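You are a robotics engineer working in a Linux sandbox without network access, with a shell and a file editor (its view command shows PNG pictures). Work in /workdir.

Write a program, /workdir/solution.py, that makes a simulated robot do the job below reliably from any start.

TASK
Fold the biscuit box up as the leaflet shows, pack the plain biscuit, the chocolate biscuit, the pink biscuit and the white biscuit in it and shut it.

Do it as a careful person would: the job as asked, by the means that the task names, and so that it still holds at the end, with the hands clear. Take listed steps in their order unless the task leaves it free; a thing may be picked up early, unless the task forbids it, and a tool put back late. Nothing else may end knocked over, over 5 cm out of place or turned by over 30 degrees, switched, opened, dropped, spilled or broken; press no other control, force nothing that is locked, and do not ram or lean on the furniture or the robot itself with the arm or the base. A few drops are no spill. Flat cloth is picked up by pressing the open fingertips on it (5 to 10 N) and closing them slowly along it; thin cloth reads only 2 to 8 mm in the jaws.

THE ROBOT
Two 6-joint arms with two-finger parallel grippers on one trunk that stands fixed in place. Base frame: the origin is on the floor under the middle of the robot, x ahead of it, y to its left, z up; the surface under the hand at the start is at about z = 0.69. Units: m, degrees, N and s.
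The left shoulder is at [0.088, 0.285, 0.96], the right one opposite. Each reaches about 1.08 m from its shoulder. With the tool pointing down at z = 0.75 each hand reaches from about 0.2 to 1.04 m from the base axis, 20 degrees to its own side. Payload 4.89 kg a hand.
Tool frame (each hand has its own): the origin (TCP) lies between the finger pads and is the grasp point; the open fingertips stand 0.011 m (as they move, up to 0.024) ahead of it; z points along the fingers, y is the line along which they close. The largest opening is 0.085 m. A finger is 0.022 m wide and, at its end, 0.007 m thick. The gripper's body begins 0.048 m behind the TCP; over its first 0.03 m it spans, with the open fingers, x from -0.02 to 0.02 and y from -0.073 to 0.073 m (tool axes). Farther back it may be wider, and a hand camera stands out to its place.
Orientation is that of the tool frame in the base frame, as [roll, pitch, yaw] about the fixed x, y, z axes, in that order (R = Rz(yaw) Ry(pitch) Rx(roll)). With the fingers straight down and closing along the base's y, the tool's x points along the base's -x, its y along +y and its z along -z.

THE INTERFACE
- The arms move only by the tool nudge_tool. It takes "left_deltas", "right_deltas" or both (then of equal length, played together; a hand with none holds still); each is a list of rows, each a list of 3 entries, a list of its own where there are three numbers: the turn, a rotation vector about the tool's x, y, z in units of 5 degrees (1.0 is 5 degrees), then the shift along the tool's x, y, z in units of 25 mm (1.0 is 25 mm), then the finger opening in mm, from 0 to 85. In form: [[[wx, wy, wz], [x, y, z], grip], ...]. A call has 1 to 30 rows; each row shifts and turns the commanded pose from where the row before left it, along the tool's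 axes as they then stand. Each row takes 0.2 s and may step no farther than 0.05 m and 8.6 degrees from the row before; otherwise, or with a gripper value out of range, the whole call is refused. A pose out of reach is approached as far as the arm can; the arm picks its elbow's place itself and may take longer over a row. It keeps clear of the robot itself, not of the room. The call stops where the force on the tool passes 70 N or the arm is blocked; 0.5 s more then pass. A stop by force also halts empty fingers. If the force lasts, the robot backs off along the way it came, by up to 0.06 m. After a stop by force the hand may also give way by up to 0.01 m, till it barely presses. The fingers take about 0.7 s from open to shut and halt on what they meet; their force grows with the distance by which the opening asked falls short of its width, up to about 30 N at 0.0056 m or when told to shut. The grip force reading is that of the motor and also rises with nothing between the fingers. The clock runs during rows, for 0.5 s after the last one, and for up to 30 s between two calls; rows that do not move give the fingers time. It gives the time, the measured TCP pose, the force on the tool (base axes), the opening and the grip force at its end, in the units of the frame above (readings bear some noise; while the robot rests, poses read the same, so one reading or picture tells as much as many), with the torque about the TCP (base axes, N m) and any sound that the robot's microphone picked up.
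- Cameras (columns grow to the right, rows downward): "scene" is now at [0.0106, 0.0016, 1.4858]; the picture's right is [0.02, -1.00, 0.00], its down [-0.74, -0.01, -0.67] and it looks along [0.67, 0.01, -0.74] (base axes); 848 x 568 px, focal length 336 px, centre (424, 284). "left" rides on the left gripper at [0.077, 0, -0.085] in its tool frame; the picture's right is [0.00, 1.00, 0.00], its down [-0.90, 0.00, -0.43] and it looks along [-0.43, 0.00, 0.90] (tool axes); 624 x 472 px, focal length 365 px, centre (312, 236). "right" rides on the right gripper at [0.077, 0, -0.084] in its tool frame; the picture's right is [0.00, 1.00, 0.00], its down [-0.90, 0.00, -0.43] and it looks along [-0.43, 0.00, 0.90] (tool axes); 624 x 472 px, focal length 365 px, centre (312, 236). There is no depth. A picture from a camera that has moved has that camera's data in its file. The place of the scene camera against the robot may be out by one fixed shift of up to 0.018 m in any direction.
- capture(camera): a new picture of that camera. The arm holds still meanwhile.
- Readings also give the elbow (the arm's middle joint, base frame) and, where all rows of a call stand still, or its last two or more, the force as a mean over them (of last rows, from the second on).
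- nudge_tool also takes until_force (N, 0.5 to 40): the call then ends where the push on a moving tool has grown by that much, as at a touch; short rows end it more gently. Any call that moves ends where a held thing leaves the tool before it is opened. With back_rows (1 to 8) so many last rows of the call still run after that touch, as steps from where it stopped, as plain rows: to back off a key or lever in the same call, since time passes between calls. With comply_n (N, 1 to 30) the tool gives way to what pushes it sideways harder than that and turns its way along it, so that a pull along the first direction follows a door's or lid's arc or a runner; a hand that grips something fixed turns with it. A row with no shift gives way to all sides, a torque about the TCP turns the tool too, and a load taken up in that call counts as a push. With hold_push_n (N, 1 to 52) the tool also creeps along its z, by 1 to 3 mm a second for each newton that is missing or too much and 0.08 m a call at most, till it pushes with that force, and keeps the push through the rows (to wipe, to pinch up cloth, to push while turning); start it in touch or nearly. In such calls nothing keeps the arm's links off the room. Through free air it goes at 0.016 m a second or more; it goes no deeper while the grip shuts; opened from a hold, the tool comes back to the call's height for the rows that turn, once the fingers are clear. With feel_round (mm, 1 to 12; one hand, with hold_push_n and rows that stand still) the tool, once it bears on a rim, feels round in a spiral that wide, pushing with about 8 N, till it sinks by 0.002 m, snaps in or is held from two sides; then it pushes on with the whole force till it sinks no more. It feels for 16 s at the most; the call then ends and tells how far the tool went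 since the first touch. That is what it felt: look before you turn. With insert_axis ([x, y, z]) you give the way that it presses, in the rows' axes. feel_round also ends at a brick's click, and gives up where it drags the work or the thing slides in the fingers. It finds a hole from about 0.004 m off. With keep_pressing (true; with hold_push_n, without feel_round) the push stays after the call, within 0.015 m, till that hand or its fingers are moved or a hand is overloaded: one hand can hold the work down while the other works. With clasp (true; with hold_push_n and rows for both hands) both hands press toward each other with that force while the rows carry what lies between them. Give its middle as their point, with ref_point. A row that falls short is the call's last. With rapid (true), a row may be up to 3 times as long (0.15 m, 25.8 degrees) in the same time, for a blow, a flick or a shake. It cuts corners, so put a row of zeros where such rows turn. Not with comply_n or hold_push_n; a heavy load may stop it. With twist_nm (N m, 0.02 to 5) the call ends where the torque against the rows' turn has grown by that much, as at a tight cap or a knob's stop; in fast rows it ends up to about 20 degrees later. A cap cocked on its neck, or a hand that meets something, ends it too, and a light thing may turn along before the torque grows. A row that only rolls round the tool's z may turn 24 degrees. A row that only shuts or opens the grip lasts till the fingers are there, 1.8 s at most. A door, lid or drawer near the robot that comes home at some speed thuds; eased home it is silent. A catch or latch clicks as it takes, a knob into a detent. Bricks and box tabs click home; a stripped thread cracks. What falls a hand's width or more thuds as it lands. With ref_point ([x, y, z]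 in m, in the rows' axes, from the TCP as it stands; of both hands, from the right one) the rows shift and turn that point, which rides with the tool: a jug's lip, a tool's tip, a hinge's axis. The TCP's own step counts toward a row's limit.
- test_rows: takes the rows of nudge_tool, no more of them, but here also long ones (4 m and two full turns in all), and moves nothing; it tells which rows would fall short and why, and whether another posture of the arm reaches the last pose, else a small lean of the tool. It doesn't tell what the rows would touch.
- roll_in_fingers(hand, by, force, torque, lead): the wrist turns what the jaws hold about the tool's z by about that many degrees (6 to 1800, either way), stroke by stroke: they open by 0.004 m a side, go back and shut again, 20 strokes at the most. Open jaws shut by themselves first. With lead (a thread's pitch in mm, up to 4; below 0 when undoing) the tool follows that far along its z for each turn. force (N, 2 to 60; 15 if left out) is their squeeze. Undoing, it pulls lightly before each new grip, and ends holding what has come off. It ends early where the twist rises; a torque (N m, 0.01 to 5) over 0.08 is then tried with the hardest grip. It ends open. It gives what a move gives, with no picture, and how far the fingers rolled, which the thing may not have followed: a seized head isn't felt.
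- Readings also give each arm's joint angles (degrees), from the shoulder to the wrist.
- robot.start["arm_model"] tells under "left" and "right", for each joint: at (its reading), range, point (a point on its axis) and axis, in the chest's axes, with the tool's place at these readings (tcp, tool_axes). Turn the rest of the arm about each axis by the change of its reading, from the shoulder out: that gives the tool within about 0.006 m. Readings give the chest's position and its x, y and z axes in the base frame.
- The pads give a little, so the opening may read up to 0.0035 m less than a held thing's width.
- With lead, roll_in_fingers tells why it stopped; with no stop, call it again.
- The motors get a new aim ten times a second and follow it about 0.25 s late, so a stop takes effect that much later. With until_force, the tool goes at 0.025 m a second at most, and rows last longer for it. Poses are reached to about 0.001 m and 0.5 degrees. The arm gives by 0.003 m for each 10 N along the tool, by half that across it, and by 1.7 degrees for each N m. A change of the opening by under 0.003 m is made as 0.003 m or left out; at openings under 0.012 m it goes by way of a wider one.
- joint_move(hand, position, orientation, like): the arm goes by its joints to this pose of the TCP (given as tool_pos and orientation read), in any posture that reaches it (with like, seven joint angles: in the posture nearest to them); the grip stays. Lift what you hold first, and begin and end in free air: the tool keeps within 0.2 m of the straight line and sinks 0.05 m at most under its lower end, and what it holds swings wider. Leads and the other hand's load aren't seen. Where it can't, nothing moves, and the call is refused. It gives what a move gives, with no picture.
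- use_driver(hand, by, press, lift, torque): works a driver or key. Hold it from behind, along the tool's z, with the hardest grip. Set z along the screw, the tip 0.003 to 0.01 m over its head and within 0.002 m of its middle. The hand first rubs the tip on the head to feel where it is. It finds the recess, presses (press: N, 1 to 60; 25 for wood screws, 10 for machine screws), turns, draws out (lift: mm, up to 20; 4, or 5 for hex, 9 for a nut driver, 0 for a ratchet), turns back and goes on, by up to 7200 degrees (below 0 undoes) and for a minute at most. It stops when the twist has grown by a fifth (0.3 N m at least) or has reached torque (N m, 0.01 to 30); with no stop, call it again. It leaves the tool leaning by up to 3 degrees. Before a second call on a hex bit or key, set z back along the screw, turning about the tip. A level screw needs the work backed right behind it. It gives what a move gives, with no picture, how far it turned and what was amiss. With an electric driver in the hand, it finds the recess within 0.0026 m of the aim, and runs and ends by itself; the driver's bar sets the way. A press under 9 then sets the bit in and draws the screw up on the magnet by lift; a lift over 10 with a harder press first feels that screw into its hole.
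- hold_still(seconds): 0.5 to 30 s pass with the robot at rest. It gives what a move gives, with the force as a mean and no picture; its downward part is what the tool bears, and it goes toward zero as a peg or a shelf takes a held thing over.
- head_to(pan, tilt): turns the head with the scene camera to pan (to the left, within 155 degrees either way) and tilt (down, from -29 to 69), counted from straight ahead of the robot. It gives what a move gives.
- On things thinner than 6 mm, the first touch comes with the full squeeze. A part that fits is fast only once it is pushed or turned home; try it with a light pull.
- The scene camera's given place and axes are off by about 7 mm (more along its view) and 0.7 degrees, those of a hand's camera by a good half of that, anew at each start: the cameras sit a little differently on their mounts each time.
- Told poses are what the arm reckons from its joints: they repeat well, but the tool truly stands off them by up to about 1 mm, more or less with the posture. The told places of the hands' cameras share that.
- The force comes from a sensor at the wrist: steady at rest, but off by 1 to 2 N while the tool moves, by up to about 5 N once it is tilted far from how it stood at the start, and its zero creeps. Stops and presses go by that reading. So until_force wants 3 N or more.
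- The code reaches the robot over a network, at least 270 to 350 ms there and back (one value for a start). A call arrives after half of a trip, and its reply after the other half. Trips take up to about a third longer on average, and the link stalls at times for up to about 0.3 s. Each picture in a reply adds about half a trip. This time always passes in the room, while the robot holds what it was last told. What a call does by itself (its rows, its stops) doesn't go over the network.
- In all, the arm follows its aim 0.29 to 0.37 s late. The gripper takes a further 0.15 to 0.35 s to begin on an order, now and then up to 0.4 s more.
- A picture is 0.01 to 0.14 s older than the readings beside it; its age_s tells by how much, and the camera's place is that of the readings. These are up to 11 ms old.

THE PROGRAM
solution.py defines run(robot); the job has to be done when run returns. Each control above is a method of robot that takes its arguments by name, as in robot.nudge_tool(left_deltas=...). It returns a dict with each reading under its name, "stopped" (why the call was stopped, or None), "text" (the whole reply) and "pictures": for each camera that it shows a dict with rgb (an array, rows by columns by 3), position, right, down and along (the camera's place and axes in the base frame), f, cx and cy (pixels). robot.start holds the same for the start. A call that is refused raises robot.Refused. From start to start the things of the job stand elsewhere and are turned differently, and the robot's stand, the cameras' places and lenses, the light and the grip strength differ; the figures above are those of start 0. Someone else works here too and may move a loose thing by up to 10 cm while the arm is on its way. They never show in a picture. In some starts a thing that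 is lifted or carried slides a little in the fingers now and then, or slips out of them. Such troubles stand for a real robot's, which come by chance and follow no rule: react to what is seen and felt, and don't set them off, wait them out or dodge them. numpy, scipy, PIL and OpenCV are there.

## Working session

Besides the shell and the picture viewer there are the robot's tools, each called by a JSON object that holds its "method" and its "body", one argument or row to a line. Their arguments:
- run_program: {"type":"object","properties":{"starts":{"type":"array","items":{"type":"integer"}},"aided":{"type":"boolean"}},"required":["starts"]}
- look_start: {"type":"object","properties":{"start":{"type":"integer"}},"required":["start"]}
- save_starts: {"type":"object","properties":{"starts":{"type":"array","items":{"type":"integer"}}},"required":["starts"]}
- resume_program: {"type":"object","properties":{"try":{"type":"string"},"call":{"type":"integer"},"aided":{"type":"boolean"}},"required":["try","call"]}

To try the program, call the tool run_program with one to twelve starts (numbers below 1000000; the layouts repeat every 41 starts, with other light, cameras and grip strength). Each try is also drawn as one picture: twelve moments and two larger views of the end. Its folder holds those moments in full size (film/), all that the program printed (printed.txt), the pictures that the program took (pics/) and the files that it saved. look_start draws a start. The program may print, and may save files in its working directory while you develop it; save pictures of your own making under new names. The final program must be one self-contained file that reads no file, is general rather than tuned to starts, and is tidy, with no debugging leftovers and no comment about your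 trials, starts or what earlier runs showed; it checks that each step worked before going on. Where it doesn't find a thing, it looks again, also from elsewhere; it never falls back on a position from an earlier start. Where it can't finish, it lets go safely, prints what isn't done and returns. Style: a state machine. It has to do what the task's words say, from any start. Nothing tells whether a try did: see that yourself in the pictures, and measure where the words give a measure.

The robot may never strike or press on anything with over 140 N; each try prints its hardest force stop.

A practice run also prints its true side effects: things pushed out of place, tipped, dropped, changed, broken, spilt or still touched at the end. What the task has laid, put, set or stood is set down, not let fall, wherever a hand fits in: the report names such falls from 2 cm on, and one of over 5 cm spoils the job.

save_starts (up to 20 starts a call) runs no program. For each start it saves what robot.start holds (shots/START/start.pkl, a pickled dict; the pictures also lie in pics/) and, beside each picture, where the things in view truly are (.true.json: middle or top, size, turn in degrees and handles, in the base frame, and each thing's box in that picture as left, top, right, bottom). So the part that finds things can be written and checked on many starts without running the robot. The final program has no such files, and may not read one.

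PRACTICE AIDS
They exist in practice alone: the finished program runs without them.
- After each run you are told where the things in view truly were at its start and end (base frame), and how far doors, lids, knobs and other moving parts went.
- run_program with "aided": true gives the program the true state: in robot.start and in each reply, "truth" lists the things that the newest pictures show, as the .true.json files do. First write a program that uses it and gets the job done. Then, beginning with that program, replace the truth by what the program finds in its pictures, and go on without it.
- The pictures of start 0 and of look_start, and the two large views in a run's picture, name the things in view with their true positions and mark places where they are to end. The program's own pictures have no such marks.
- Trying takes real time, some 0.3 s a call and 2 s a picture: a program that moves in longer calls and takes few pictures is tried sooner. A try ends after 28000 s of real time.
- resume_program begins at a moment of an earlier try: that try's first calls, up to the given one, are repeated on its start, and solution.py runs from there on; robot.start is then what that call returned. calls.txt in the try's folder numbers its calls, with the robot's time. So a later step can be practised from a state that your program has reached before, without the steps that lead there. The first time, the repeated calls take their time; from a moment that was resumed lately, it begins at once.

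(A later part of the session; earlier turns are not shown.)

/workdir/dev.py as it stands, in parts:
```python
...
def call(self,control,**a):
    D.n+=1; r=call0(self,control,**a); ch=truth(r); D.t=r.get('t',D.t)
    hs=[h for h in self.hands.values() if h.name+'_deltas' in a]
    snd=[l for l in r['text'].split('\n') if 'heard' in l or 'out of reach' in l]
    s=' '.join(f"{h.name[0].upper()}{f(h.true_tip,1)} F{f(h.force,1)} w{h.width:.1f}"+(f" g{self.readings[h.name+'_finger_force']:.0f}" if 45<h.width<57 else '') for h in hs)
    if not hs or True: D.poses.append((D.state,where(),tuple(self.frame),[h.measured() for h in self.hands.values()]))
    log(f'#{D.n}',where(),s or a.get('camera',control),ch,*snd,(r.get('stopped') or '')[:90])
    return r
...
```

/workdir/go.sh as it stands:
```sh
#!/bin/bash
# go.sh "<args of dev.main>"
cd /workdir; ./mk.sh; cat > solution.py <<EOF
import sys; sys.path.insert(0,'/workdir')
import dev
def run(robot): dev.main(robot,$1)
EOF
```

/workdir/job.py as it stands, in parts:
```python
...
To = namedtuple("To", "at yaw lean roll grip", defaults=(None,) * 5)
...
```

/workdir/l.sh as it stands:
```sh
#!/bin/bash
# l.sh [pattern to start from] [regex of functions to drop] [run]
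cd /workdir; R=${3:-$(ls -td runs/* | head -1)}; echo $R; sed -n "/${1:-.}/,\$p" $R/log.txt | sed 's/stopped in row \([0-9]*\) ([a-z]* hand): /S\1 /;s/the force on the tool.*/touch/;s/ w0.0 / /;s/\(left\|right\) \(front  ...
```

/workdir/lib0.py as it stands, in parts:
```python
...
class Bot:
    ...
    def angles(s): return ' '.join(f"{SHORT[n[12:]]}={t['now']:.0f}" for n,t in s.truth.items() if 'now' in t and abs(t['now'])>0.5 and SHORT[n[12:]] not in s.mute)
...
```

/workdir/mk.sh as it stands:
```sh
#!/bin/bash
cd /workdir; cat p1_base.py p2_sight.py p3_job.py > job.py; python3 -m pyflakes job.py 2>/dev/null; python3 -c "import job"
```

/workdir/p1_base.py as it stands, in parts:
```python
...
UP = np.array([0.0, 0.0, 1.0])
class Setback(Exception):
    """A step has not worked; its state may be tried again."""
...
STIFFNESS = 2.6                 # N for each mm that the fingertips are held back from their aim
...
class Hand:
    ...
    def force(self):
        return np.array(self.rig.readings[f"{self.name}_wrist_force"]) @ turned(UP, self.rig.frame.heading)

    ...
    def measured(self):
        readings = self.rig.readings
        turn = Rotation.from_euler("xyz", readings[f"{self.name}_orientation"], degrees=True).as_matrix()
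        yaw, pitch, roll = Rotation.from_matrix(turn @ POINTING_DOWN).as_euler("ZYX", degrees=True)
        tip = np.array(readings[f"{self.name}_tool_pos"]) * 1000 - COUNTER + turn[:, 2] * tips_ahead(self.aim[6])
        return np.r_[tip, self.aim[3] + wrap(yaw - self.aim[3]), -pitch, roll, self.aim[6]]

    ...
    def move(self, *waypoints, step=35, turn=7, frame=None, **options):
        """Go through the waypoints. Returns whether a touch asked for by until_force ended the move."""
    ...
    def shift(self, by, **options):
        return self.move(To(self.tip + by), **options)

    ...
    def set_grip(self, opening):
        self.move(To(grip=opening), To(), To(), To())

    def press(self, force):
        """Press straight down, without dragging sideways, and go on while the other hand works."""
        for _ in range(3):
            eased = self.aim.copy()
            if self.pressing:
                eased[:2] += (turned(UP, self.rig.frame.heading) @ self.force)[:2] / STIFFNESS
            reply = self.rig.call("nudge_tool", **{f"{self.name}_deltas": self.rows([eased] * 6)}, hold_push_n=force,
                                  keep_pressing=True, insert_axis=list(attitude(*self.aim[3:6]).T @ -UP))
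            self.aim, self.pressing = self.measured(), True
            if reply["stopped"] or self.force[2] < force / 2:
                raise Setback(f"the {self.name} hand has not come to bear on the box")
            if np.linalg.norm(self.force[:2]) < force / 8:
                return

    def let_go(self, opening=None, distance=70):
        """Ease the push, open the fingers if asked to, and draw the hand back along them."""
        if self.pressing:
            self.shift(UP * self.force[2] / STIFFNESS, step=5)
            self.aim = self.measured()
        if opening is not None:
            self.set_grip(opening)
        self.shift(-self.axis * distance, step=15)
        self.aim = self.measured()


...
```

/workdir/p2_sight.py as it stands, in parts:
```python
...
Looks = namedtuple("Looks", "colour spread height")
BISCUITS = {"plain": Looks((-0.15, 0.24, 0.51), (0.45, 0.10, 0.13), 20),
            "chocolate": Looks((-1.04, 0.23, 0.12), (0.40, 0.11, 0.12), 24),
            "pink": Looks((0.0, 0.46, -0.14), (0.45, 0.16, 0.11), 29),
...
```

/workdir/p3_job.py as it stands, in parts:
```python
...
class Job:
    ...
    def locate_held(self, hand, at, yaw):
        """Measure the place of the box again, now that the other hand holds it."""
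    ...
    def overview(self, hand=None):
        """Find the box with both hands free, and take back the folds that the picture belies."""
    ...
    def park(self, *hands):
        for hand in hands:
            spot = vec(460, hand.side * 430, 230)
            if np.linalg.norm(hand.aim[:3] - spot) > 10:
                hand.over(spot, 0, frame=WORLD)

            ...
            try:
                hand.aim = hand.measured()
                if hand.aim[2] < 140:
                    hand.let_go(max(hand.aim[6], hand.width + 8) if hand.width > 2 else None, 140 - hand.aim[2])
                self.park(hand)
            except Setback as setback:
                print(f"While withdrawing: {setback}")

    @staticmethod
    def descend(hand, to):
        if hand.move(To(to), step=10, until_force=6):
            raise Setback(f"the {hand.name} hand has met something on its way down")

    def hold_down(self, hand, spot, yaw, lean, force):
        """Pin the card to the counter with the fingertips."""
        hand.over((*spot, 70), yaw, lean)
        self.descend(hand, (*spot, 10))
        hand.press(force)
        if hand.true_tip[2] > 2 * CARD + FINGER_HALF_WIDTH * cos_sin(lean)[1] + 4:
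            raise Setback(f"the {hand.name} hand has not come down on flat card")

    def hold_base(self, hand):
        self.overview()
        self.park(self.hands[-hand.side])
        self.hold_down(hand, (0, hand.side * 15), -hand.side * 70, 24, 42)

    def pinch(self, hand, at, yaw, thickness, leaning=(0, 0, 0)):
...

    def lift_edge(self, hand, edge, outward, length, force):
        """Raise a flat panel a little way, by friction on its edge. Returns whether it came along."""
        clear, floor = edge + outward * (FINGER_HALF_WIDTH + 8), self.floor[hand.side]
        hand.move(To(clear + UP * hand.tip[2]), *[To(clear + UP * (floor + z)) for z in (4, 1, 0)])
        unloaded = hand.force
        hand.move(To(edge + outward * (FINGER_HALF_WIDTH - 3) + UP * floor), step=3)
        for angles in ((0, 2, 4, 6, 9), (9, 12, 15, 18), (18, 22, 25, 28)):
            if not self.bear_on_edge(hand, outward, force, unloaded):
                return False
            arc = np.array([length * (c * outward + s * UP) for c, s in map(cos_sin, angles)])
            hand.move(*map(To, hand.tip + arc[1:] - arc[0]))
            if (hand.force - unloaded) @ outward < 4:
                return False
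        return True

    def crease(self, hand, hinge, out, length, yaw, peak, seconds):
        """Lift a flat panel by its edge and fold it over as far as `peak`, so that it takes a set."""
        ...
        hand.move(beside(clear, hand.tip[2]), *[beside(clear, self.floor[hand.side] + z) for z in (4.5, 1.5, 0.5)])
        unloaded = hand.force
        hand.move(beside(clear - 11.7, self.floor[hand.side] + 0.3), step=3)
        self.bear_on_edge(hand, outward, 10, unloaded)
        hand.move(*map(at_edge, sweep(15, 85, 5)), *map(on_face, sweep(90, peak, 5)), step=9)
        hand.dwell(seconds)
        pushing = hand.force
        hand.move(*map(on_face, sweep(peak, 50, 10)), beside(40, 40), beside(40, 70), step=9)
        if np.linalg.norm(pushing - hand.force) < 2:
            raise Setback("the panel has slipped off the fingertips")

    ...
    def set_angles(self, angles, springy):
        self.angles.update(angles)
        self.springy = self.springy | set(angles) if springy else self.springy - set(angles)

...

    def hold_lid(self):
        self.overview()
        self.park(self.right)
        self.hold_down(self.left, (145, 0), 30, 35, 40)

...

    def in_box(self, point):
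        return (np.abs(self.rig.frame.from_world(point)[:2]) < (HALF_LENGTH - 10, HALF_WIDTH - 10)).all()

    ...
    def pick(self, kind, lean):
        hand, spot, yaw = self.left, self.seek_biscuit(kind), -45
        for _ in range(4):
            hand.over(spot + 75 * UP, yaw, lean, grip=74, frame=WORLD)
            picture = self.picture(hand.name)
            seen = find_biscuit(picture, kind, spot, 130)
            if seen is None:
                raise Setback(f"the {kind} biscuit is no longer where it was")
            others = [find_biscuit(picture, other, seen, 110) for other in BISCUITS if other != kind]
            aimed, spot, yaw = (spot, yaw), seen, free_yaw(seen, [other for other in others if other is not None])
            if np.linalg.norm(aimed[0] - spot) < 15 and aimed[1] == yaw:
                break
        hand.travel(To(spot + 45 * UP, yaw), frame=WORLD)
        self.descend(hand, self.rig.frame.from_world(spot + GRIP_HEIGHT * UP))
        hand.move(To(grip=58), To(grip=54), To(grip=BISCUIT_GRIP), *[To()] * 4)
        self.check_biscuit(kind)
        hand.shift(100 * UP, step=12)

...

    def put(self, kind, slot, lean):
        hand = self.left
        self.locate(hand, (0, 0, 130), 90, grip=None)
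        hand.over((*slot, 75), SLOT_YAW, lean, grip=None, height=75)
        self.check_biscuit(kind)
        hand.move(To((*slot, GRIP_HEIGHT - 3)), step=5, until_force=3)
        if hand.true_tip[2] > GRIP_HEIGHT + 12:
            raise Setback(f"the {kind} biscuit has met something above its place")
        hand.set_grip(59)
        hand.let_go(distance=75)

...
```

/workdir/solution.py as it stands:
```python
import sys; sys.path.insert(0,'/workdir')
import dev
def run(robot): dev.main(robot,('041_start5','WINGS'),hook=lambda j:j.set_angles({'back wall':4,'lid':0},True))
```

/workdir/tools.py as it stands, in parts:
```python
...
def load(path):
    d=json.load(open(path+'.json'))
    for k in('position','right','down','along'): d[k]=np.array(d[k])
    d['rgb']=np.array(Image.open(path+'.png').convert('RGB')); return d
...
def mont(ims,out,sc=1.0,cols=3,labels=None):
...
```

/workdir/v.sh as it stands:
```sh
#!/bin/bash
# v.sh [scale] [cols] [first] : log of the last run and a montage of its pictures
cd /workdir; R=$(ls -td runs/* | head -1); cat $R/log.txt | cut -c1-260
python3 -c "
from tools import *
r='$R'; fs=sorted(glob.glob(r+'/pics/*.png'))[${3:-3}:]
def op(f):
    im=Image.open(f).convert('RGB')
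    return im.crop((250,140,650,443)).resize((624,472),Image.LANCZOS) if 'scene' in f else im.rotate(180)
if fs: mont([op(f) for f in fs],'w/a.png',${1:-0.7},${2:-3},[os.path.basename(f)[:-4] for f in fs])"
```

```bash
cd /workdir && python3 - <<'EOF'
s=open('p3_job.py').read()
old=s[s.index("    @staticmethod\n    def bear_on_edge"):s.index("    def lift_edge")]
new='''    @staticmethod
    def bear_on_edge(hand, outward, force, unloaded):
        """Push the fingertips against the card's cut edge with about this force; False if they ride over it."""
        for _ in range(3):
            missing = force - (hand.force - unloaded) @ outward
            if missing < 2:
                break
            hand.shift(-outward * min(5, missing / STIFFNESS), step=2)
        return (hand.force - unloaded) @ outward > force / 2

'''
s=s.replace(old,new)
old=s[s.index("    def hold_lid(self)"):s.index("    def in_box")]
new='''    def hold_lid(self, spot, yaw):
        self.overview()
        self.park(self.right)
        self.hold_down(self.left, spot, yaw, 42, 42)
        self.locate_held(self.right, (255, -30, 150), 90)

    def wings(self):
        for side, along, hold, yaw in ((LEFT, 210, (185, -40), 50), (RIGHT, 216, (172, 25), 15)):
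            name = f"{NAME[side]} wing"
            if not self.angles[name]:
                self.hold_lid(hold, yaw)
                self.crease(self.right, (along, side * WING_HINGE), side * 90, WING, 90, 158, 10)
                self.set_angles({name: 92}, springy=True)
                self.park(self.right)
                self.left.let_go()
        self.overview()

    def flap(self):
        if not self.angles["flap"]:
            self.hold_lid((165, 0), 15)
            self.crease(self.right, (LID_END, 0), 0, FLAP_END - LID_END, 180, 105, 1)
            self.set_angles({"flap": 57}, springy=True)
            self.park(self.right)
            self.left.let_go()
        self.overview()

'''
s=s.replace(old,new)
open('p3_job.py','w').write(s)
EOF
./go.sh "resume=('042_start5','WINGS'),stop='PACK',strict=True"
```

```text
(no output)
```

{"method": "resume_program", "body": {
  "try": "041_start5",
  "call": 217,
  "aided": true
}}

```text
start 5: the program ran to its end; ended at 867 s after 102 calls; force stops 0; side effects: none; picture: runs/043_start5/film.png
truly, at the start (base frame, m): biscuit box middle [0.647, -0.064, 0.691], turned -111.0 degrees; plain biscuit middle [0.643, 0.148, 0.708], turned -15.0 degrees; biscuit box inside top [0.648, -0.065, 0.693], turned -111.0 degrees; chocolate biscuit middle [0.664, 0.231, 0.708], turned 35.0 degrees; pink biscuit middle [0.554, 0.174, 0.708], turned 85.0 degrees; white biscuit middle [0.575, 0.256, 0.708], turned 135.0 degrees; biscuit tray middle [0.61, 0.202, 0.694], turned 75.0 degrees; biscuit box right side middle [0.607, -0.169, 0.691], turned to -0.0 degrees (shut 90.0, open 0.0); biscuit box right back ear middle [0.702, -0.205, 0.691], turned to 0.0 degrees (shut 90.0, open 0.0);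 biscuit box back wall middle [0.742, -0.1, 0.691], turned to -0.0 degrees (shut 90.0, open 0.0); biscuit box left front ear middle [0.59, 0.077, 0.691], turned to -0.0 degrees (shut 90.0, open 0.0); biscuit box right front ear middle [0.511, -0.132, 0.691], turned to -0.0 degrees (shut 90.0, open 0.0); biscuit box right lid wing middle [0.8, -0.231, 0.691], turned to 0.0 degrees (shut 90.0, open 0.0); biscuit box front wall middle [0.551, -0.028, 0.691], turned to -0.0 degrees (shut 90.0, open 0.0); biscuit box lid middle [0.833, -0.135, 0.691], turned to 0.0 degrees (shut 90.0, open 0.0); box leaflet middle [0.864, 0.302, 0.823], turned -89.0 degrees
truly, at the end (base frame, m): biscuit box middle [0.624, -0.075, 0.691], turned 178.0 degrees; plain biscuit middle [0.643, 0.148, 0.708], turned -15.0 degrees; biscuit box inside top [0.624, -0.077, 0.693], turned 178.0 degrees; chocolate biscuit middle [0.664, 0.231, 0.708], turned 35.0 degrees; pink biscuit middle [0.554, 0.174, 0.708], turned 85.0 degrees; white biscuit middle [0.575, 0.256, 0.708], turned 135.0 degrees; biscuit box right lid wing middle [0.536, -0.272, 0.722], turned to 92.9 degrees (shut 90.0, open 0.0); biscuit box lid middle [0.617, -0.274, 0.702], turned to 2.4 degrees (shut 90.0, open 0.0); biscuit box lid flap middle [0.614, -0.354, 0.728], turned to 55.7 degrees (shut 90.0, open 0.0); biscuit box left lid wing middle [0.698, -0.278, 0.722], turned to 92.4 degrees (shut 90.0, open 0.0); biscuit box right back ear middle [0.563, -0.147, 0.717], turned to 87.9 degrees (shut 90.0, open 0.0); biscuit box back wall middle [0.621, -0.177, 0.693], turned to 3.6 degrees (shut 90.0, open 0.0); biscuit box left back ear middle [0.68, -0.154, 0.717], turned to 82.5 degrees (shut 90.0, open 0.0); biscuit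 box right side middle [0.537, -0.072, 0.717], turned to 89.0 degrees (shut 90.0, open 0.0); biscuit box left side middle [0.711, -0.078, 0.717], turned to 89.0 degrees (shut 90.0, open 0.0); biscuit box wall top middle [0.627, -0.001, 0.743], turned to 86.8 degrees (shut 90.0, open 0.0)
truly, parts that move: biscuit box right side turns from 90 (shut) to 0 (open) degrees: -0 at the start, -0 to 89.1 on the way, 89 at the end; biscuit box right back ear turns from 90 (shut) to 0 (open) degrees: 0 at the start, 0 to 88.1 on the way, 87.9 at the end; biscuit box back wall turns from 90 (shut) to 0 (open) degrees: -0 at the start, -0 to 3.6 on the way, 3.6 at the end; biscuit box left front ear turns from 90 (shut) to 0 (open) degrees: -0 at the start, -0 to -0 on the way, -0 at the end; biscuit box right front ear turns from 90 (shut) to 0 (open) degrees: -0 at the start, -0 to 89.6 on the way, 89.6 at the end; biscuit box right lid wing turns from 90 (shut) to 0 (open) degrees: 0 at the start, 0 to 155.5 on the way, 92.9 at the end; biscuit box front wall turns from 90 (shut) to 0 (open) degrees: -0 at the start, -0 to 89.4 on the way, 89.4 at the end; biscuit box lid turns from 90 (shut) to 0 (open) degrees: 0 at the start, 0 to 2.4 on the way, 2.4 at the end
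```

```bash
cd /workdir && ./l.sh . 'pinch' | cut -c1-130 | tail -95
```

```text
runs/043_start5
== WINGS after call 217 t=0 RS=89 RF=90 RB=88 LS=90 LB=83 LF=90 BW=-0 IW=92 WT=87 FW=90 LID=2 FL=3
   fit right err (0.4,0.4,-0.5) 235 0.98 0.3 back wall=1 lid=2 
#223 hold_down:819 L(184.9,-38.9,10.6) F(0.6,-3.4,-0.3) box(629,-84,4,-90,2) 
#224 hold_down:820 L(185.2,-38.8,9.2) F(-7.1,-9.9,40.9) box(629,-84,6,-90,2) 
   fit right err (1.1,-0.4,-0.5) 144 0.90 0.4 back wall=0 lid=0 
#228 crease:903 R(208.4,142.8,30.5) F(-0.2,0.7,-1.0)  
#229 crease:903 R(209.9,143.8,28.7) F(0.2,0.6,-1.7)  
#230 crease:904 R(210.7,143.7,3.9) F(0.4,0.0,-1.1)  
#231 crease:905 R(210.5,144.0,0.5) F(0.1,-0.3,-0.5)  S4 touch
#232 lift_edge:874 R(209.9,143.5,0.5) F(0.4,0.8,-0.8)  
#233 lift_edge:876 R(209.5,136.6,1.5) F(-0.7,11.1,-1.6)  
#234 lift_edge:878 R(210.2,135.6,2.8) F(0.1,15.2,-1.2) LW=3 
#235 lift_edge:878 R(210.7,134.8,3.1) F(1.2,17.9,-1.3)  
#236 lift_edge:881 R(210.8,133.9,9.1) F(1.3,17.7,-2.0) LW=12 
#237 lift_edge:878 R(211.0,133.3,9.8) F(1.5,19.8,-1.9)  
#238 lift_edge:881 R(211.0,131.4,16.5) F(1.1,15.4,-0.1) LW=22 
#239 lift_edge:878 R(211.0,130.8,17.9) F(0.9,18.4,1.4)  
#240 lift_edge:881 R(211.0,127.1,25.1) F(0.9,15.3,3.5) LW=35 
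#241 crease:909 R(209.9,143.7,1.0) F(0.2,-0.3,-1.5) LW=13 
#242 crease:911 R(210.0,133.1,1.6) F(-1.5,2.9,-0.9)  
#243 crease:912 R(210.0,132.9,2.8) F(-0.3,8.4,-0.5) LW=15 
#244 crease:913 R(209.9,62.1,17.7) F(0.6,0.1,3.0) LW=154 
#245 crease:914 R(209.9,62.0,17.4) F(0.7,-0.3,2.4)  
#246 crease:914 R(209.9,61.9,17.4) F(0.4,-0.3,2.3)  
#247 crease:916 R(210.0,121.9,70.5) F(0.3,0.3,-1.8) LW=92 
#250 wings:1120 L(184.4,-41.7,9.7) F(3.7,-2.6,15.7)  
#251 wings:1120 L(151.5,-79.5,51.5) F(0.6,-2.9,-1.1) box(626,-79,1,-92,0) BW=2 
   fit right err (0.3,0.7,-0.0) 220 0.91 0.3 back wall=2 left wing=93 lid=3 
#261 hold_down:819 L(171.8,25.2,10.5) F(2.7,-1.3,-0.2) box(626,-79,5,-92,3) 
#262 hold_down:820 L(171.7,25.1,9.2) F(-3.1,-11.2,41.9) box(626,-79,7,-92,3) 
   fit right err (1.1,0.0,-0.1) 135 0.94 0.4 back wall=0 left wing=94 lid=0 
#267 crease:903 R(216.3,-143.7,29.9) F(0.5,-0.2,-0.9)  
#268 crease:904 R(217.5,-143.5,5.7) F(0.0,-0.5,-1.2)  
#269 crease:905 R(216.1,-143.1,0.4) F(0.4,-1.4,1.4)  S5 touch
#270 lift_edge:874 R(216.6,-144.5,0.2) F(0.1,-0.4,-1.5)  
#271 lift_edge:876 R(216.8,-134.9,0.1) F(1.1,-3.9,0.6)  
#272 lift_edge:878 R(216.8,-134.7,0.3) F(1.7,-17.5,4.9)  
#273 lift_edge:881 R(216.7,-134.5,4.5) F(1.2,-15.7,-2.4) RW=6 
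#274 lift_edge:878 R(216.7,-134.5,4.8) F(1.9,-21.3,-1.7)  
#275 lift_edge:881 R(216.9,-133.0,11.3) F(1.7,-20.3,-1.3) RW=15 
#276 lift_edge:881 R(216.9,-129.9,20.4) F(2.4,-21.3,4.8) RW=28 
#277 crease:909 R(216.2,-144.0,0.8) F(0.7,0.2,-1.1) RW=8 
#278 crease:911 R(217.0,-134.2,0.8) F(1.6,-3.7,-0.6)  
#279 crease:912 R(217.0,-134.0,0.8) F(2.4,-8.7,-0.1)  
#280 crease:913 R(216.5,-61.9,17.4) F(1.8,-0.5,2.2) RW=155 
#281 crease:914 R(216.5,-61.8,17.2) F(1.6,-0.3,1.8)  
#282 crease:914 R(216.5,-61.8,17.2) F(1.7,-0.2,1.6)  
#283 crease:916 R(215.9,-123.1,70.5) F(0.4,-0.1,-1.3) RW=93 
#286 wings:1120 L(170.8,24.1,9.7) F(4.7,5.2,14.2)  
#287 wings:1120 L(125.1,8.4,52.0) F(2.4,-1.2,-1.8) box(625,-76,1,-92,0) 
   fit right err (0.5,0.3,-0.2) 237 0.94 0.4 back wall=2 left wing=93 lid=3 right wing=92 
== FLAP after call 291 t=796 RS=89 RF=90 RB=88 LS=90 LB=83 LF=90 BW=2 IW=92 WT=87 FW=90 LID=2 FL=3 LW=92 RW=93
#294 hold_down:819 L(164.1,2.3,9.7) F(3.1,-1.7,0.2) box(625,-76,7,-92,4) 
   fit right err (1.3,-0.4,-0.3) 171 0.85 0.4 back wall=-0 left wing=94 lid=0 right wing=92 
#299 crease:903 R(331.8,0.7,32.0) F(1.0,1.0,-1.1)  
#300 crease:903 R(331.3,-0.0,29.3) F(0.3,0.3,-1.6)  
#301 crease:904 R(331.5,-0.5,4.4) F(0.9,0.0,-0.9)  
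#302 crease:905 R(331.0,-0.4,0.2) F(0.7,0.7,-0.1)  S5 touch
#303 lift_edge:874 R(331.8,-0.2,0.3) F(0.5,0.5,-0.5)  
#304 lift_edge:876 R(324.6,0.0,0.3) F(9.2,-1.0,-0.2)  
#305 lift_edge:878 R(324.4,0.0,0.4) F(20.8,-0.9,-0.1)  
#306 lift_edge:881 R(323.7,0.1,6.7) F(19.5,0.4,-1.5) FL=10 
#307 lift_edge:881 R(321.9,-0.1,14.2) F(18.7,-0.3,0.6) FL=20 
#308 lift_edge:881 R(318.3,-0.0,22.0) F(16.3,-0.7,4.2) FL=32 
#309 crease:909 R(332.0,-0.1,1.0) F(0.0,-0.1,-0.2) FL=11 
#310 crease:911 R(323.3,0.4,0.7) F(9.2,-2.1,0.0)  
#311 crease:913 R(275.3,0.3,34.8) F(3.1,-0.5,-0.2) FL=103 
#312 crease:914 R(275.2,0.3,34.8) F(2.6,-0.5,-0.5)  
#313 crease:916 R(311.0,-0.1,70.5) F(0.6,0.4,-1.5) FL=56 
#315 flap:1129 L(163.2,1.2,9.3) F(2.8,3.8,13.9)  
#316 flap:1129 L(117.8,-14.8,53.5) F(2.7,-2.0,-2.2) box(624,-75,1,-92,0) 
   fit right err (0.8,0.5,-0.3) 232 0.95 0.4 back wall=3 flap=57 left wing=93 lid=3 right wing=92 
== PACK after call 319 t=867 RS=89 RF=90 RB=88 LS=90 LB=83 LF=90 BW=2 IW=92 WT=87 FW=90 LID=2 FL=56 LW=92 RW=93
== END 319 t=867 RS=89 RF=90 RB=88 LS=90 LB=83 LF=90 BW=2 IW=92 WT=87 FW=90 LID=2 FL=56 LW=92 RW=93
```

```bash
cd /workdir && tail -2 runs/043_start5/calls.txt | cut -c1-200; python3 - <<'EOF'
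s=open('p1_base.py').read()
old=s[s.index("        if self.pressing:\n            self.shift(UP * self.force[2]"):s.index("        if opening is not None:")]
new='''        if self.pressing:
            self.shift(UP * (self.force[2] / STIFFNESS + 2), step=5)
            if self.force[2] > 4:
                self.shift(UP * (self.force[2] / STIFFNESS + 2), step=5)
            self.aim = self.measured()
'''
s=s.replace(old,new)
open('p1_base.py','w').write(s)
s=open('p3_job.py').read()
s=s.replace("""        if np.linalg.norm(pushing - hand.force) < 2:
            raise Setback("the panel has slipped""","""        if np.linalg.norm(pushing - hand.force) < 1.2:
            raise Setback("the panel has slipped""")
open('p3_job.py','w').write(s)
EOF
./go.sh "resume=('043_start5','PACK'),stop='SHUT',strict=True"
```

```text
318 866.7 s nudge_tool
319 867.0 s capture
```

{"method": "resume_program", "body": {
  "try": "043_start5",
  "call": 319,
  "aided": true
}}

```text
start 5: the program ran to its end; ended at 890 s after 12 calls; force stops 0; side effects: none; picture: runs/044_start5/film.png
truly, at the start (base frame, m): biscuit box middle [0.647, -0.064, 0.691], turned -111.0 degrees; plain biscuit middle [0.643, 0.148, 0.708], turned -15.0 degrees; biscuit box inside top [0.648, -0.065, 0.693], turned -111.0 degrees; chocolate biscuit middle [0.664, 0.231, 0.708], turned 35.0 degrees; pink biscuit middle [0.554, 0.174, 0.708], turned 85.0 degrees; white biscuit middle [0.575, 0.256, 0.708], turned 135.0 degrees; biscuit tray middle [0.61, 0.202, 0.694], turned 75.0 degrees; biscuit box right side middle [0.607, -0.169, 0.691], turned to -0.0 degrees (shut 90.0, open 0.0); biscuit box right back ear middle [0.702, -0.205, 0.691], turned to 0.0 degrees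 (shut 90.0, open 0.0); biscuit box back wall middle [0.742, -0.1, 0.691], turned to -0.0 degrees (shut 90.0, open 0.0); biscuit box left front ear middle [0.59, 0.077, 0.691], turned to -0.0 degrees (shut 90.0, open 0.0); biscuit box right front ear middle [0.511, -0.132, 0.691], turned to -0.0 degrees (shut 90.0, open 0.0); biscuit box right lid wing middle [0.8, -0.231, 0.691], turned to 0.0 degrees (shut 90.0, open 0.0); biscuit box front wall middle [0.551, -0.028, 0.691], turned to -0.0 degrees (shut 90.0, open 0.0); biscuit box lid middle [0.833, -0.135, 0.691], turned to 0.0 degrees (shut 90.0, open 0.0); box leaflet middle [0.864, 0.302, 0.823], turned -89.0 degrees
truly, at the end (base frame, m): biscuit box middle [0.624, -0.075, 0.691], turned 178.0 degrees; plain biscuit middle [0.644, 0.148, 0.708], turned -15.0 degrees; biscuit box inside top [0.624, -0.077, 0.693], turned 178.0 degrees; chocolate biscuit middle [0.664, 0.231, 0.708], turned 35.0 degrees; pink biscuit middle [0.554, 0.174, 0.708], turned 85.0 degrees; white biscuit middle [0.575, 0.256, 0.708], turned 135.0 degrees; biscuit tray middle [0.61, 0.202, 0.694], turned 75.0 degrees; biscuit box front wall middle [0.627, 0.002, 0.717], turned to 89.4 degrees (shut 90.0, open 0.0); biscuit box wall top middle [0.627, -0.001, 0.743], turned to 86.8 degrees (shut 90.0, open 0.0); biscuit box inner wall middle [0.627, -0.005, 0.718], turned to 92.3 degrees (shut 90.0, open 0.0); biscuit box left side middle [0.711, -0.078, 0.717], turned to 89.0 degrees (shut 90.0, open 0.0); biscuit box right side middle [0.537, -0.072, 0.717], turned to 89.0 degrees (shut 90.0, open 0.0); box leaflet middle [0.864, 0.302, 0.823], turned -89.0 degrees; biscuit box lid flap middle [0.614, -0.354, 0.728], turned to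 55.7 degrees (shut 90.0, open 0.0); biscuit box right lid wing middle [0.536, -0.272, 0.722], turned to 92.9 degrees (shut 90.0, open 0.0); biscuit box left back ear middle [0.68, -0.154, 0.717], turned to 82.5 degrees (shut 90.0, open 0.0)
truly, parts that move: biscuit box right side turns from 90 (shut) to 0 (open) degrees: -0 at the start, -0 to 89.1 on the way, 89 at the end; biscuit box right back ear turns from 90 (shut) to 0 (open) degrees: 0 at the start, 0 to 88.1 on the way, 87.9 at the end; biscuit box back wall turns from 90 (shut) to 0 (open) degrees: -0 at the start, -0 to 3.6 on the way, 3.6 at the end; biscuit box left front ear turns from 90 (shut) to 0 (open) degrees: -0 at the start, -0 to -0 on the way, -0 at the end; biscuit box right front ear turns from 90 (shut) to 0 (open) degrees: -0 at the start, -0 to 89.6 on the way, 89.6 at the end; biscuit box right lid wing turns from 90 (shut) to 0 (open) degrees: 0 at the start, 0 to 155.5 on the way, 92.9 at the end; biscuit box front wall turns from 90 (shut) to 0 (open) degrees: -0 at the start, -0 to 89.4 on the way, 89.4 at the end; biscuit box lid turns from 90 (shut) to 0 (open) degrees: 0 at the start, 0 to 2.4 on the way, 2.4 at the end
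```

```bash
cd /workdir && ./l.sh . 'pinch' | cut -c1-150 | tail -40; ./v.sh 0.8 3 0 >/dev/null; ls runs/044_start5/pics | tail
```

```text
runs/044_start5
== PACK after call 319 t=0 RS=89 RF=90 RB=88 LS=90 LB=83 LF=90 BW=2 IW=92 WT=87 FW=90 LID=2 FL=56 LW=92 RW=93
   fit left err (0.0,-0.2,0.1) 109 0.89 0.3 back wall=3 flap=57 left wing=91 lid=1 right wing=92 
#323 seek_biscuit:1146 L(-312.1,-8.4,171.1) F(0.4,-0.9,-0.4) w85.1  
#324 seek_biscuit:1147 left  
   see plain (2.1,-3.0)
#325 pick:1159 L(-220.6,13.5,79.6) F(0.5,-1.4,0.1) w74.5  
#326 pick:1160 left  
   see plain (3.8,-3.2)
   see chocolate (0.9,-1.3)
   see pink (7.7,-7.7)
#327 pick:1168 L(-220.4,15.6,45.8) F(0.6,-1.2,0.0) w74.5  
#328 pick:1169 L(-220.3,15.7,14.1) F(0.7,-1.7,-0.4) w74.5  
#329 pick:1170 L(-221.5,14.6,20.1) F(0.3,-0.9,-0.3) w60.0  S7 the held thing left the tool; the commanded pose is now the 
#330 pick:1170 L(-220.7,15.6,12.7) F(0.4,-0.8,-0.5) w50.3 g0  
!! SETBACK the plain biscuit is not between the fingers
#331  scene  
== END 331 t=889 RS=89 RF=90 RB=88 LS=90 LB=83 LF=90 BW=2 IW=92 WT=87 FW=90 LID=2 FL=56 LW=92 RW=93
379_right.json
379_right.png
382_left.json
382_left.png
384_left.json
384_left.png
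386_left.json
386_left.png
391_scene.json
391_scene.png
```

```bash
cd /workdir && python3 -c "
from tools import *
r='runs/044_start5/pics/'
mont([Image.open(r+f).convert('RGB').rotate(180) for f in ('382_left.png','384_left.png','386_left.png')],'w/a.png',0.9,3)"; tail -14 runs/044_start5/log.txt | cut -c1-250; python3 -c "
import json,glob
for f in glob.glob('/workdir/shots/5/**/*scene.true.json',recursive=True):
    d=json.load(open(f)); d=d if isinstance(d,list) else d.get('things',d)
    for t in d:
        if 'box' not in t['name']: print(t)"
```

```text
#324 seek_biscuit:1147 left  
   see plain (2.1,-3.0)
#325 pick:1159 L(-220.6,13.5,79.6) F(0.5,-1.4,0.1) w74.5  
#326 pick:1160 left  
   see plain (3.8,-3.2)
   see chocolate (0.9,-1.3)
   see pink (7.7,-7.7)
#327 pick:1168 L(-220.4,15.6,45.8) F(0.6,-1.2,0.0) w74.5  
#328 pick:1169 L(-220.3,15.7,14.1) F(0.7,-1.7,-0.4) w74.5  
#329 pick:1170 L(-221.5,14.6,20.1) F(0.3,-0.9,-0.3) w60.0  stopped in row 7 (left hand): the held thing left the tool; the commanded pose is now the 
#330 pick:1170 L(-220.7,15.6,12.7) F(0.4,-0.8,-0.5) w50.3 g0  
!! SETBACK the plain biscuit is not between the fingers
#331  scene  
== END 331 t=889 RS=89 RF=90 RB=88 LS=90 LB=83 LF=90 BW=2 IW=92 WT=87 FW=90 LID=2 FL=56 LW=92 RW=93
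{'name': 'plain biscuit', 'centre': [0.643, 0.148, 0.708], 'size': [0.052, 0.052, 0.028], 'yaw': -15.0, 'tilt': 0, 'foot_top_z': [0.694, 0.722], 'box': [378, 268, 396, 287]}
{'name': 'chocolate biscuit', 'centre': [0.664, 0.231, 0.708], 'size': [0.052, 0.052, 0.028], 'yaw': 35.0, 'tilt': 0, 'foot_top_z': [0.694, 0.722], 'box': [351, 262, 370, 280]}
{'name': 'pink biscuit', 'centre': [0.554, 0.174, 0.708], 'size': [0.052, 0.052, 0.028], 'yaw': 85.0, 'tilt': 0, 'foot_top_z': [0.694, 0.722], 'box': [364, 292, 384, 312]}
{'name': 'white biscuit', 'centre': [0.575, 0.256, 0.708], 'size': [0.052, 0.052, 0.028], 'yaw': 135.0, 'tilt': 0, 'foot_top_z': [0.694, 0.722], 'box': [336, 285, 356, 304]}
{'name': 'biscuit tray', 'centre': [0.61, 0.202, 0.694], 'size': [0.17, 0.2, 0.008], 'yaw': 75.0, 'tilt': 0, 'foot_top_z': [0.69, 0.698], 'box': [327, 258, 405, 323]}
```

View /workdir/w/a.png

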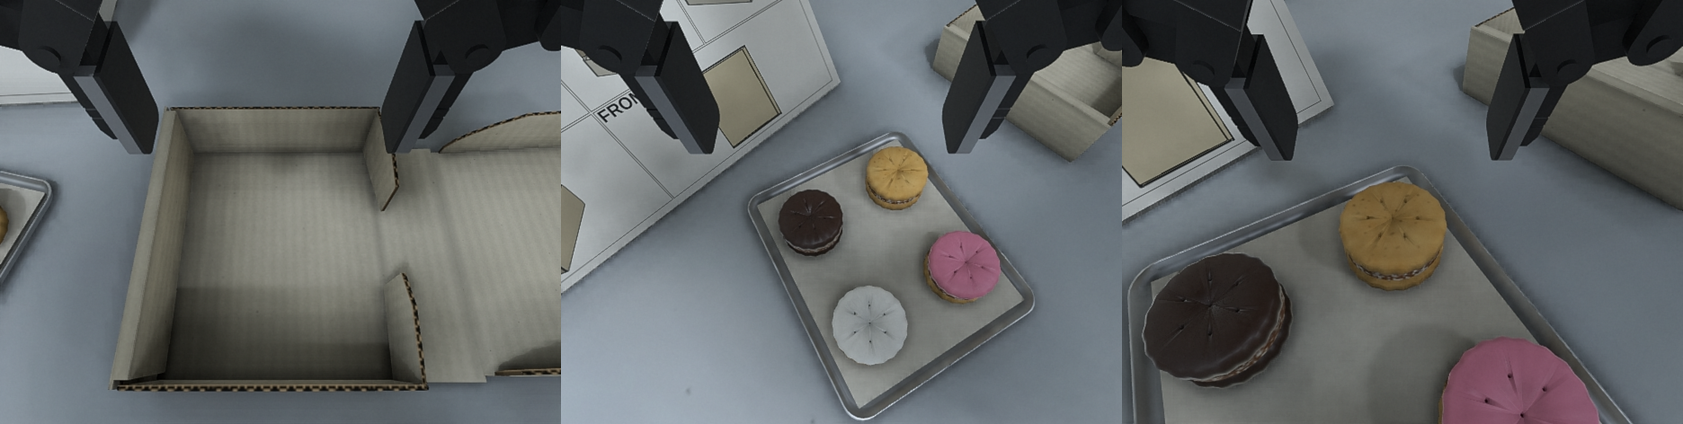

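```bash
cd /workdir && python3 - <<'EOF'
s=open('p3_job.py').read()
old=s[s.index("        hand.move(To(grip=58), To(grip=54)"):s.index("    def put(self")]
new='''        hand.set_grip(56)
        for opening in (52, 49, 46, 43):
            hand.set_grip(opening)
            if self.holds_biscuit():
                break
        self.check_biscuit(kind)
        hand.shift(60 * UP, step=12)

    def holds_biscuit(self):
        return self.left.width > 42 and self.rig.readings["left_finger_force"] > 3

    def check_biscuit(self, kind):
        if not self.holds_biscuit():
            raise Setback(f"the {kind} biscuit is not between the fingers")

'''
s=s.replace(old,new)
open('p3_job.py','w').write(s)
s=open('p2_sight.py').read()
s=s.replace("(0.45, 0.10, 0.13), 20)","(0.45, 0.10, 0.13), 27)").replace("(0.40, 0.11, 0.12), 24)","(0.40, 0.11, 0.12), 26)")
open('p2_sight.py','w').write(s)
s=open('dev.py').read()
s=s.replace("""_finger_force']:.0f}" if 45<h.width<57""","""_finger_force']:.1f}" if 40<h.width<57""")
open('dev.py','w').write(s)
EOF
./go.sh "resume=('043_start5','PACK'),stop='SHUT',strict=True"
```

```text
(no output)
```

{"method": "resume_program", "body": {
  "try": "043_start5",
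  "call": 319,
  "aided": true
}}

```text
start 5: the program ran to its end; ended at 982 s after 60 calls; force stops 0; side effects: none; picture: runs/045_start5/film.png
truly, at the start (base frame, m): biscuit box middle [0.647, -0.064, 0.691], turned -111.0 degrees; plain biscuit middle [0.643, 0.148, 0.708], turned -15.0 degrees; biscuit box inside top [0.648, -0.065, 0.693], turned -111.0 degrees; chocolate biscuit middle [0.664, 0.231, 0.708], turned 35.0 degrees; pink biscuit middle [0.554, 0.174, 0.708], turned 85.0 degrees; white biscuit middle [0.575, 0.256, 0.708], turned 135.0 degrees; biscuit tray middle [0.61, 0.202, 0.694], turned 75.0 degrees; biscuit box right side middle [0.607, -0.169, 0.691], turned to -0.0 degrees (shut 90.0, open 0.0); biscuit box right back ear middle [0.702, -0.205, 0.691], turned to 0.0 degrees (shut 90.0, open 0.0); biscuit box back wall middle [0.742, -0.1, 0.691], turned to -0.0 degrees (shut 90.0, open 0.0); biscuit box left front ear middle [0.59, 0.077, 0.691], turned to -0.0 degrees (shut 90.0, open 0.0); biscuit box right front ear middle [0.511, -0.132, 0.691], turned to -0.0 degrees (shut 90.0, open 0.0); biscuit box right lid wing middle [0.8, -0.231, 0.691], turned to 0.0 degrees (shut 90.0, open 0.0); biscuit box front wall middle [0.551, -0.028, 0.691], turned to -0.0 degrees (shut 90.0, open 0.0); biscuit box lid middle [0.833, -0.135, 0.691], turned to 0.0 degrees (shut 90.0, open 0.0); box leaflet middle [0.864, 0.302, 0.823], turned -89.0 degrees
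truly, at the end (base frame, m): biscuit box middle [0.623, -0.075, 0.691], turned 178.0 degrees; plain biscuit middle [0.661, -0.11, 0.707], turned -25.0 degrees; biscuit box inside top [0.623, -0.077, 0.693], turned 178.0 degrees; chocolate biscuit middle [0.591, -0.047, 0.707], turned 25.0 degrees; pink biscuit middle [0.587, -0.105, 0.707], turned 75.0 degrees; white biscuit middle [0.575, 0.256, 0.708], turned 135.0 degrees; biscuit box wall top middle [0.626, -0.002, 0.743], turned to 86.8 degrees (shut 90.0, open 0.0); biscuit box inner wall middle [0.626, -0.006, 0.718], turned to 92.3 degrees (shut 90.0, open 0.0); biscuit box front wall middle [0.626, 0.001, 0.717], turned to 89.4 degrees (shut 90.0, open 0.0); biscuit box left side middle [0.71, -0.079, 0.717], turned to 89.0 degrees (shut 90.0, open 0.0); biscuit box right side middle [0.537, -0.072, 0.717], turned to 89.0 degrees (shut 90.0, open 0.0); biscuit box right front ear middle [0.569, 0.0, 0.718], turned to 89.6 degrees (shut 90.0, open 0.0); biscuit box right back ear middle [0.562, -0.147, 0.717], turned to 87.9 degrees (shut 90.0, open 0.0); biscuit box left back ear middle [0.679, -0.154, 0.717], turned to 82.5 degrees (shut 90.0, open 0.0); biscuit box back wall middle [0.62, -0.177, 0.693], turned to 3.7 degrees (shut 90.0, open 0.0); biscuit box lid middle [0.616, -0.274, 0.702], turned to 2.4 degrees (shut 90.0, open 0.0)
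truly, parts that move: biscuit box right side turns from 90 (shut) to 0 (open) degrees: -0 at the start, -0 to 89 on the way, 89 at the end; biscuit box right back ear turns from 90 (shut) to 0 (open) degrees: 0 at the start, 0 to 87.9 on the way, 87.9 at the end; biscuit box back wall turns from 90 (shut) to 0 (open) degrees: -0 at the start, -0 to 3.7 on the way, 3.7 at the end; biscuit box left front ear turns from 90 (shut) to 0 (open) degrees: -0 at the start, -0 to -0 on the way, -0 at the end; biscuit box right front ear turns from 90 (shut) to 0 (open) degrees: -0 at the start, -0 to 89.6 on the way, 89.6 at the end; biscuit box right lid wing turns from 90 (shut) to 0 (open) degrees: 0 at the start, 0 to 92.9 on the way, 92.9 at the end; biscuit box front wall turns from 90 (shut) to 0 (open) degrees: -0 at the start, -0 to 89.4 on the way, 89.4 at the end; biscuit box lid turns from 90 (shut) to 0 (open) degrees: 0 at the start, 0 to 2.4 on the way, 2.4 at the end
```

```bash
cd /workdir && ./l.sh . 'pinch' | cut -c1-150 | tail -90
```

```text
runs/045_start5
== PACK after call 319 t=0 RS=89 RF=90 RB=88 LS=90 LB=83 LF=90 BW=2 IW=92 WT=87 FW=90 LID=2 FL=56 LW=92 RW=93
   fit left err (0.9,-0.4,-0.2) 109 0.80 0.4 back wall=3 flap=57 left wing=91 lid=1 right wing=92 
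#323 seek_biscuit:1146 L(-312.1,-11.5,171.3) F(0.8,-0.3,-0.6) w85.1  
#324 seek_biscuit:1146 L(-312.0,-10.3,170.1) F(0.4,-0.7,-0.2) w85.1  
#325 seek_biscuit:1147 left  
   see plain (0.0,1.1)
#326 pick:1159 L(-226.0,8.8,78.0) F(0.4,-1.4,-0.3) w74.5  
#327 pick:1160 left  
   see plain (-0.1,0.8)
   see chocolate (-0.3,-1.4)
   see pink (5.8,-5.4)
#328 pick:1168 L(-225.2,9.6,44.2) F(0.1,-1.6,0.2) w74.5  
#329 pick:1169 L(-225.1,9.8,12.1) F(0.4,-1.4,-0.3) w74.5  
#330 pick:1170 L(-226.1,8.4,16.6) F(0.5,-1.1,-0.7) w56.4 g0.2  
#331 pick:1172 L(-225.5,9.4,12.9) F(0.4,-0.9,-0.8) w52.4 g0.1  
#332 pick:1172 L(-225.4,9.5,12.3) F(0.5,-1.0,0.0) w50.7 g8.1  
#333 pick:1176 L(-225.3,9.0,71.4) F(0.1,-1.3,-1.7) w50.7 g7.5 pla(-225,11,78,0) 
#334 locate:740 L(0.1,0.0,128.2) F(-0.6,-0.3,-1.3) w50.7 g7.9 pla(0,3,134,12) 
#335 locate:740 L(-0.2,0.4,129.9) F(-0.6,-0.3,-1.1) w50.7 g7.7 pla(-1,3,136,12) 
   fit left err (1.1,-0.2,-0.3) 86 0.58 0.3 back wall=3 flap=57 left wing=91 lid=1 right wing=92 
#337 put:1188 L(31.2,36.5,75.7) F(0.1,-1.2,-0.8) w50.7 g7.9 pla(32,38,82,1) 
#338 put:1190 L(31.6,37.1,10.7) F(0.0,-1.0,-0.1) w50.7 g7.6 pla(32,38,17,0) 
#339 put:1193 L(31.9,37.0,8.2) F(0.3,-1.3,-0.3) w59.3  
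#340 put:1194 L(19.5,27.0,83.4) F(0.6,-0.8,-1.1) w59.3  
   fit left err (1.1,-0.5,-0.3) 105 0.74 0.3 back wall=3 flap=57 left wing=91 lid=1 right wing=92 
   see plain (-2.0,-0.2)
#343 seek_biscuit:1146 L(-313.3,-11.4,169.1) F(0.6,0.3,-0.7) w84.7  
#344 seek_biscuit:1147 left  
   see chocolate (-0.3,0.4)
#345 pick:1159 L(-308.0,27.0,77.8) F(0.1,0.1,-0.4) w73.9  
#346 pick:1160 left  
   see chocolate (-0.1,0.6)
   see pink (4.8,2.7)
   see white (-0.2,-2.2)
#347 pick:1168 L(-307.7,26.5,44.8) F(-0.3,-0.2,0.1) w73.9  
#348 pick:1169 L(-308.3,26.8,12.8) F(0.0,0.0,-0.5) w73.9  
#349 pick:1170 L(-308.1,26.6,16.8) F(0.0,-0.1,-0.5) w56.0 g0.1  
#350 pick:1172 L(-308.3,26.7,12.7) F(0.0,0.0,-0.6) w52.1 g0.0  
#351 pick:1172 L(-308.3,26.7,12.1) F(0.2,0.2,-0.3) w50.7 g5.5  
#352 pick:1176 L(-308.6,26.2,72.4) F(0.3,-0.3,-1.4) w50.7 g5.6 cho(-308,27,79,0) 
#353 locate:740 L(-0.0,0.2,130.0) F(-0.3,-0.7,-0.9) w50.7 g5.9 cho(-1,1,136,0) 
   fit left err (1.3,-0.3,-0.4) 85 0.69 0.3 back wall=3 flap=57 left wing=91 lid=2 right wing=92 
#355 put:1188 L(-27.3,-36.2,74.8) F(0.1,-0.1,-0.7) w50.7 g6.0 cho(-27,-35,81,0) 
#356 put:1190 L(-27.3,-35.7,10.7) F(0.1,-0.6,0.1) w50.7 g5.9 cho(-27,-35,17,0) S13 touch
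#357 put:1193 L(-27.2,-35.8,8.7) F(0.3,-0.3,0.3) w59.3  
#358 put:1194 L(-27.3,-36.3,85.9) F(-0.1,0.4,-0.6) w59.3  
   fit left err (1.2,-0.4,-0.3) 104 0.74 0.3 back wall=3 flap=57 left wing=91 lid=2 right wing=92 
   see plain (-1.9,-0.1)
   see chocolate (1.3,-1.4)
#361 seek_biscuit:1146 L(-312.7,-11.0,169.3) F(0.4,-0.3,-0.3) w85.1  
#362 seek_biscuit:1147 left  
   see pink (0.5,-0.1)
#363 pick:1159 L(-246.3,-80.6,78.5) F(0.2,-1.0,-0.2) w73.9  
#364 pick:1160 left  
   see pink (-0.2,0.2)
   see white (1.4,0.2)
#365 pick:1168 L(-246.8,-80.6,44.4) F(0.8,-1.0,-0.2) w73.9  
#366 pick:1169 L(-246.7,-80.9,12.1) F(0.6,-1.2,0.7) w73.9  
#367 pick:1170 L(-246.8,-80.8,16.2) F(0.6,-1.4,-0.3) w56.0 g0.1  
#368 pick:1172 L(-246.0,-80.0,12.8) F(0.9,-1.3,-0.5) w52.1 g0.2  
#369 pick:1172 L(-246.2,-80.2,12.8) F(0.9,-1.3,-0.7) w50.7 g6.1  
#370 pick:1176 L(-246.9,-80.9,72.7) F(0.3,-1.0,-1.3) w50.7 g5.9 pin(-247,-81,79,0) 
#371 locate:740 L(0.1,-0.7,129.2) F(-0.3,-0.3,-0.6) w50.7 g5.3 pin(1,1,136,12) 
   fit left err (0.8,-0.3,-0.3) 92 0.65 0.5 back wall=3 flap=57 left wing=91 lid=1 right wing=92 
#373 put:1188 L(30.6,-35.7,74.2) F(0.6,-1.0,-1.1) w50.7 g6.0 pin(30,-36,81,0) 
#374 put:1190 L(31.1,-35.4,10.5) F(0.1,-1.1,0.4) w50.7 g6.2 pin(31,-36,17,0) S13 touch
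#375 put:1193 L(31.2,-35.4,9.2) F(0.8,-0.5,2.2) w59.7  
#376 put:1194 L(18.9,-44.8,84.3) F(0.5,-1.1,-0.9) w59.7  
   fit left err (1.2,-0.7,-0.4) 101 0.74 0.3 back wall=3 flap=57 left wing=91 lid=2 right wing=92 
   see plain (-2.7,-0.4)
   see pink (-0.4,0.5)
!! SETBACK the chocolate biscuit is not in the box
#379  scene  
== END 379 t=981 RS=89 RF=90 RB=88 LS=90 LB=83 LF=90 BW=2 IW=92 WT=87 FW=90 LID=2 FL=56 LW=92 RW=93
```

```bash
cd /workdir && ls runs/045_start5/pics | grep png | tail -16 | tr '\n' ' '; python3 -c "
from tools import *
fs=sorted(glob.glob('runs/045_start5/pics/*left.png'))
mont([Image.open(f).convert('RGB').rotate(180) for f in (fs[-6],fs[-2],fs[-1])],'w/a.png',0.9,3)"
```

```text
380_right.png 383_left.png 386_left.png 388_left.png 397_left.png 403_left.png 406_left.png 408_left.png 416_left.png 422_left.png 424_left.png 426_left.png 435_left.png 441_left.png 442_scene.png 
```

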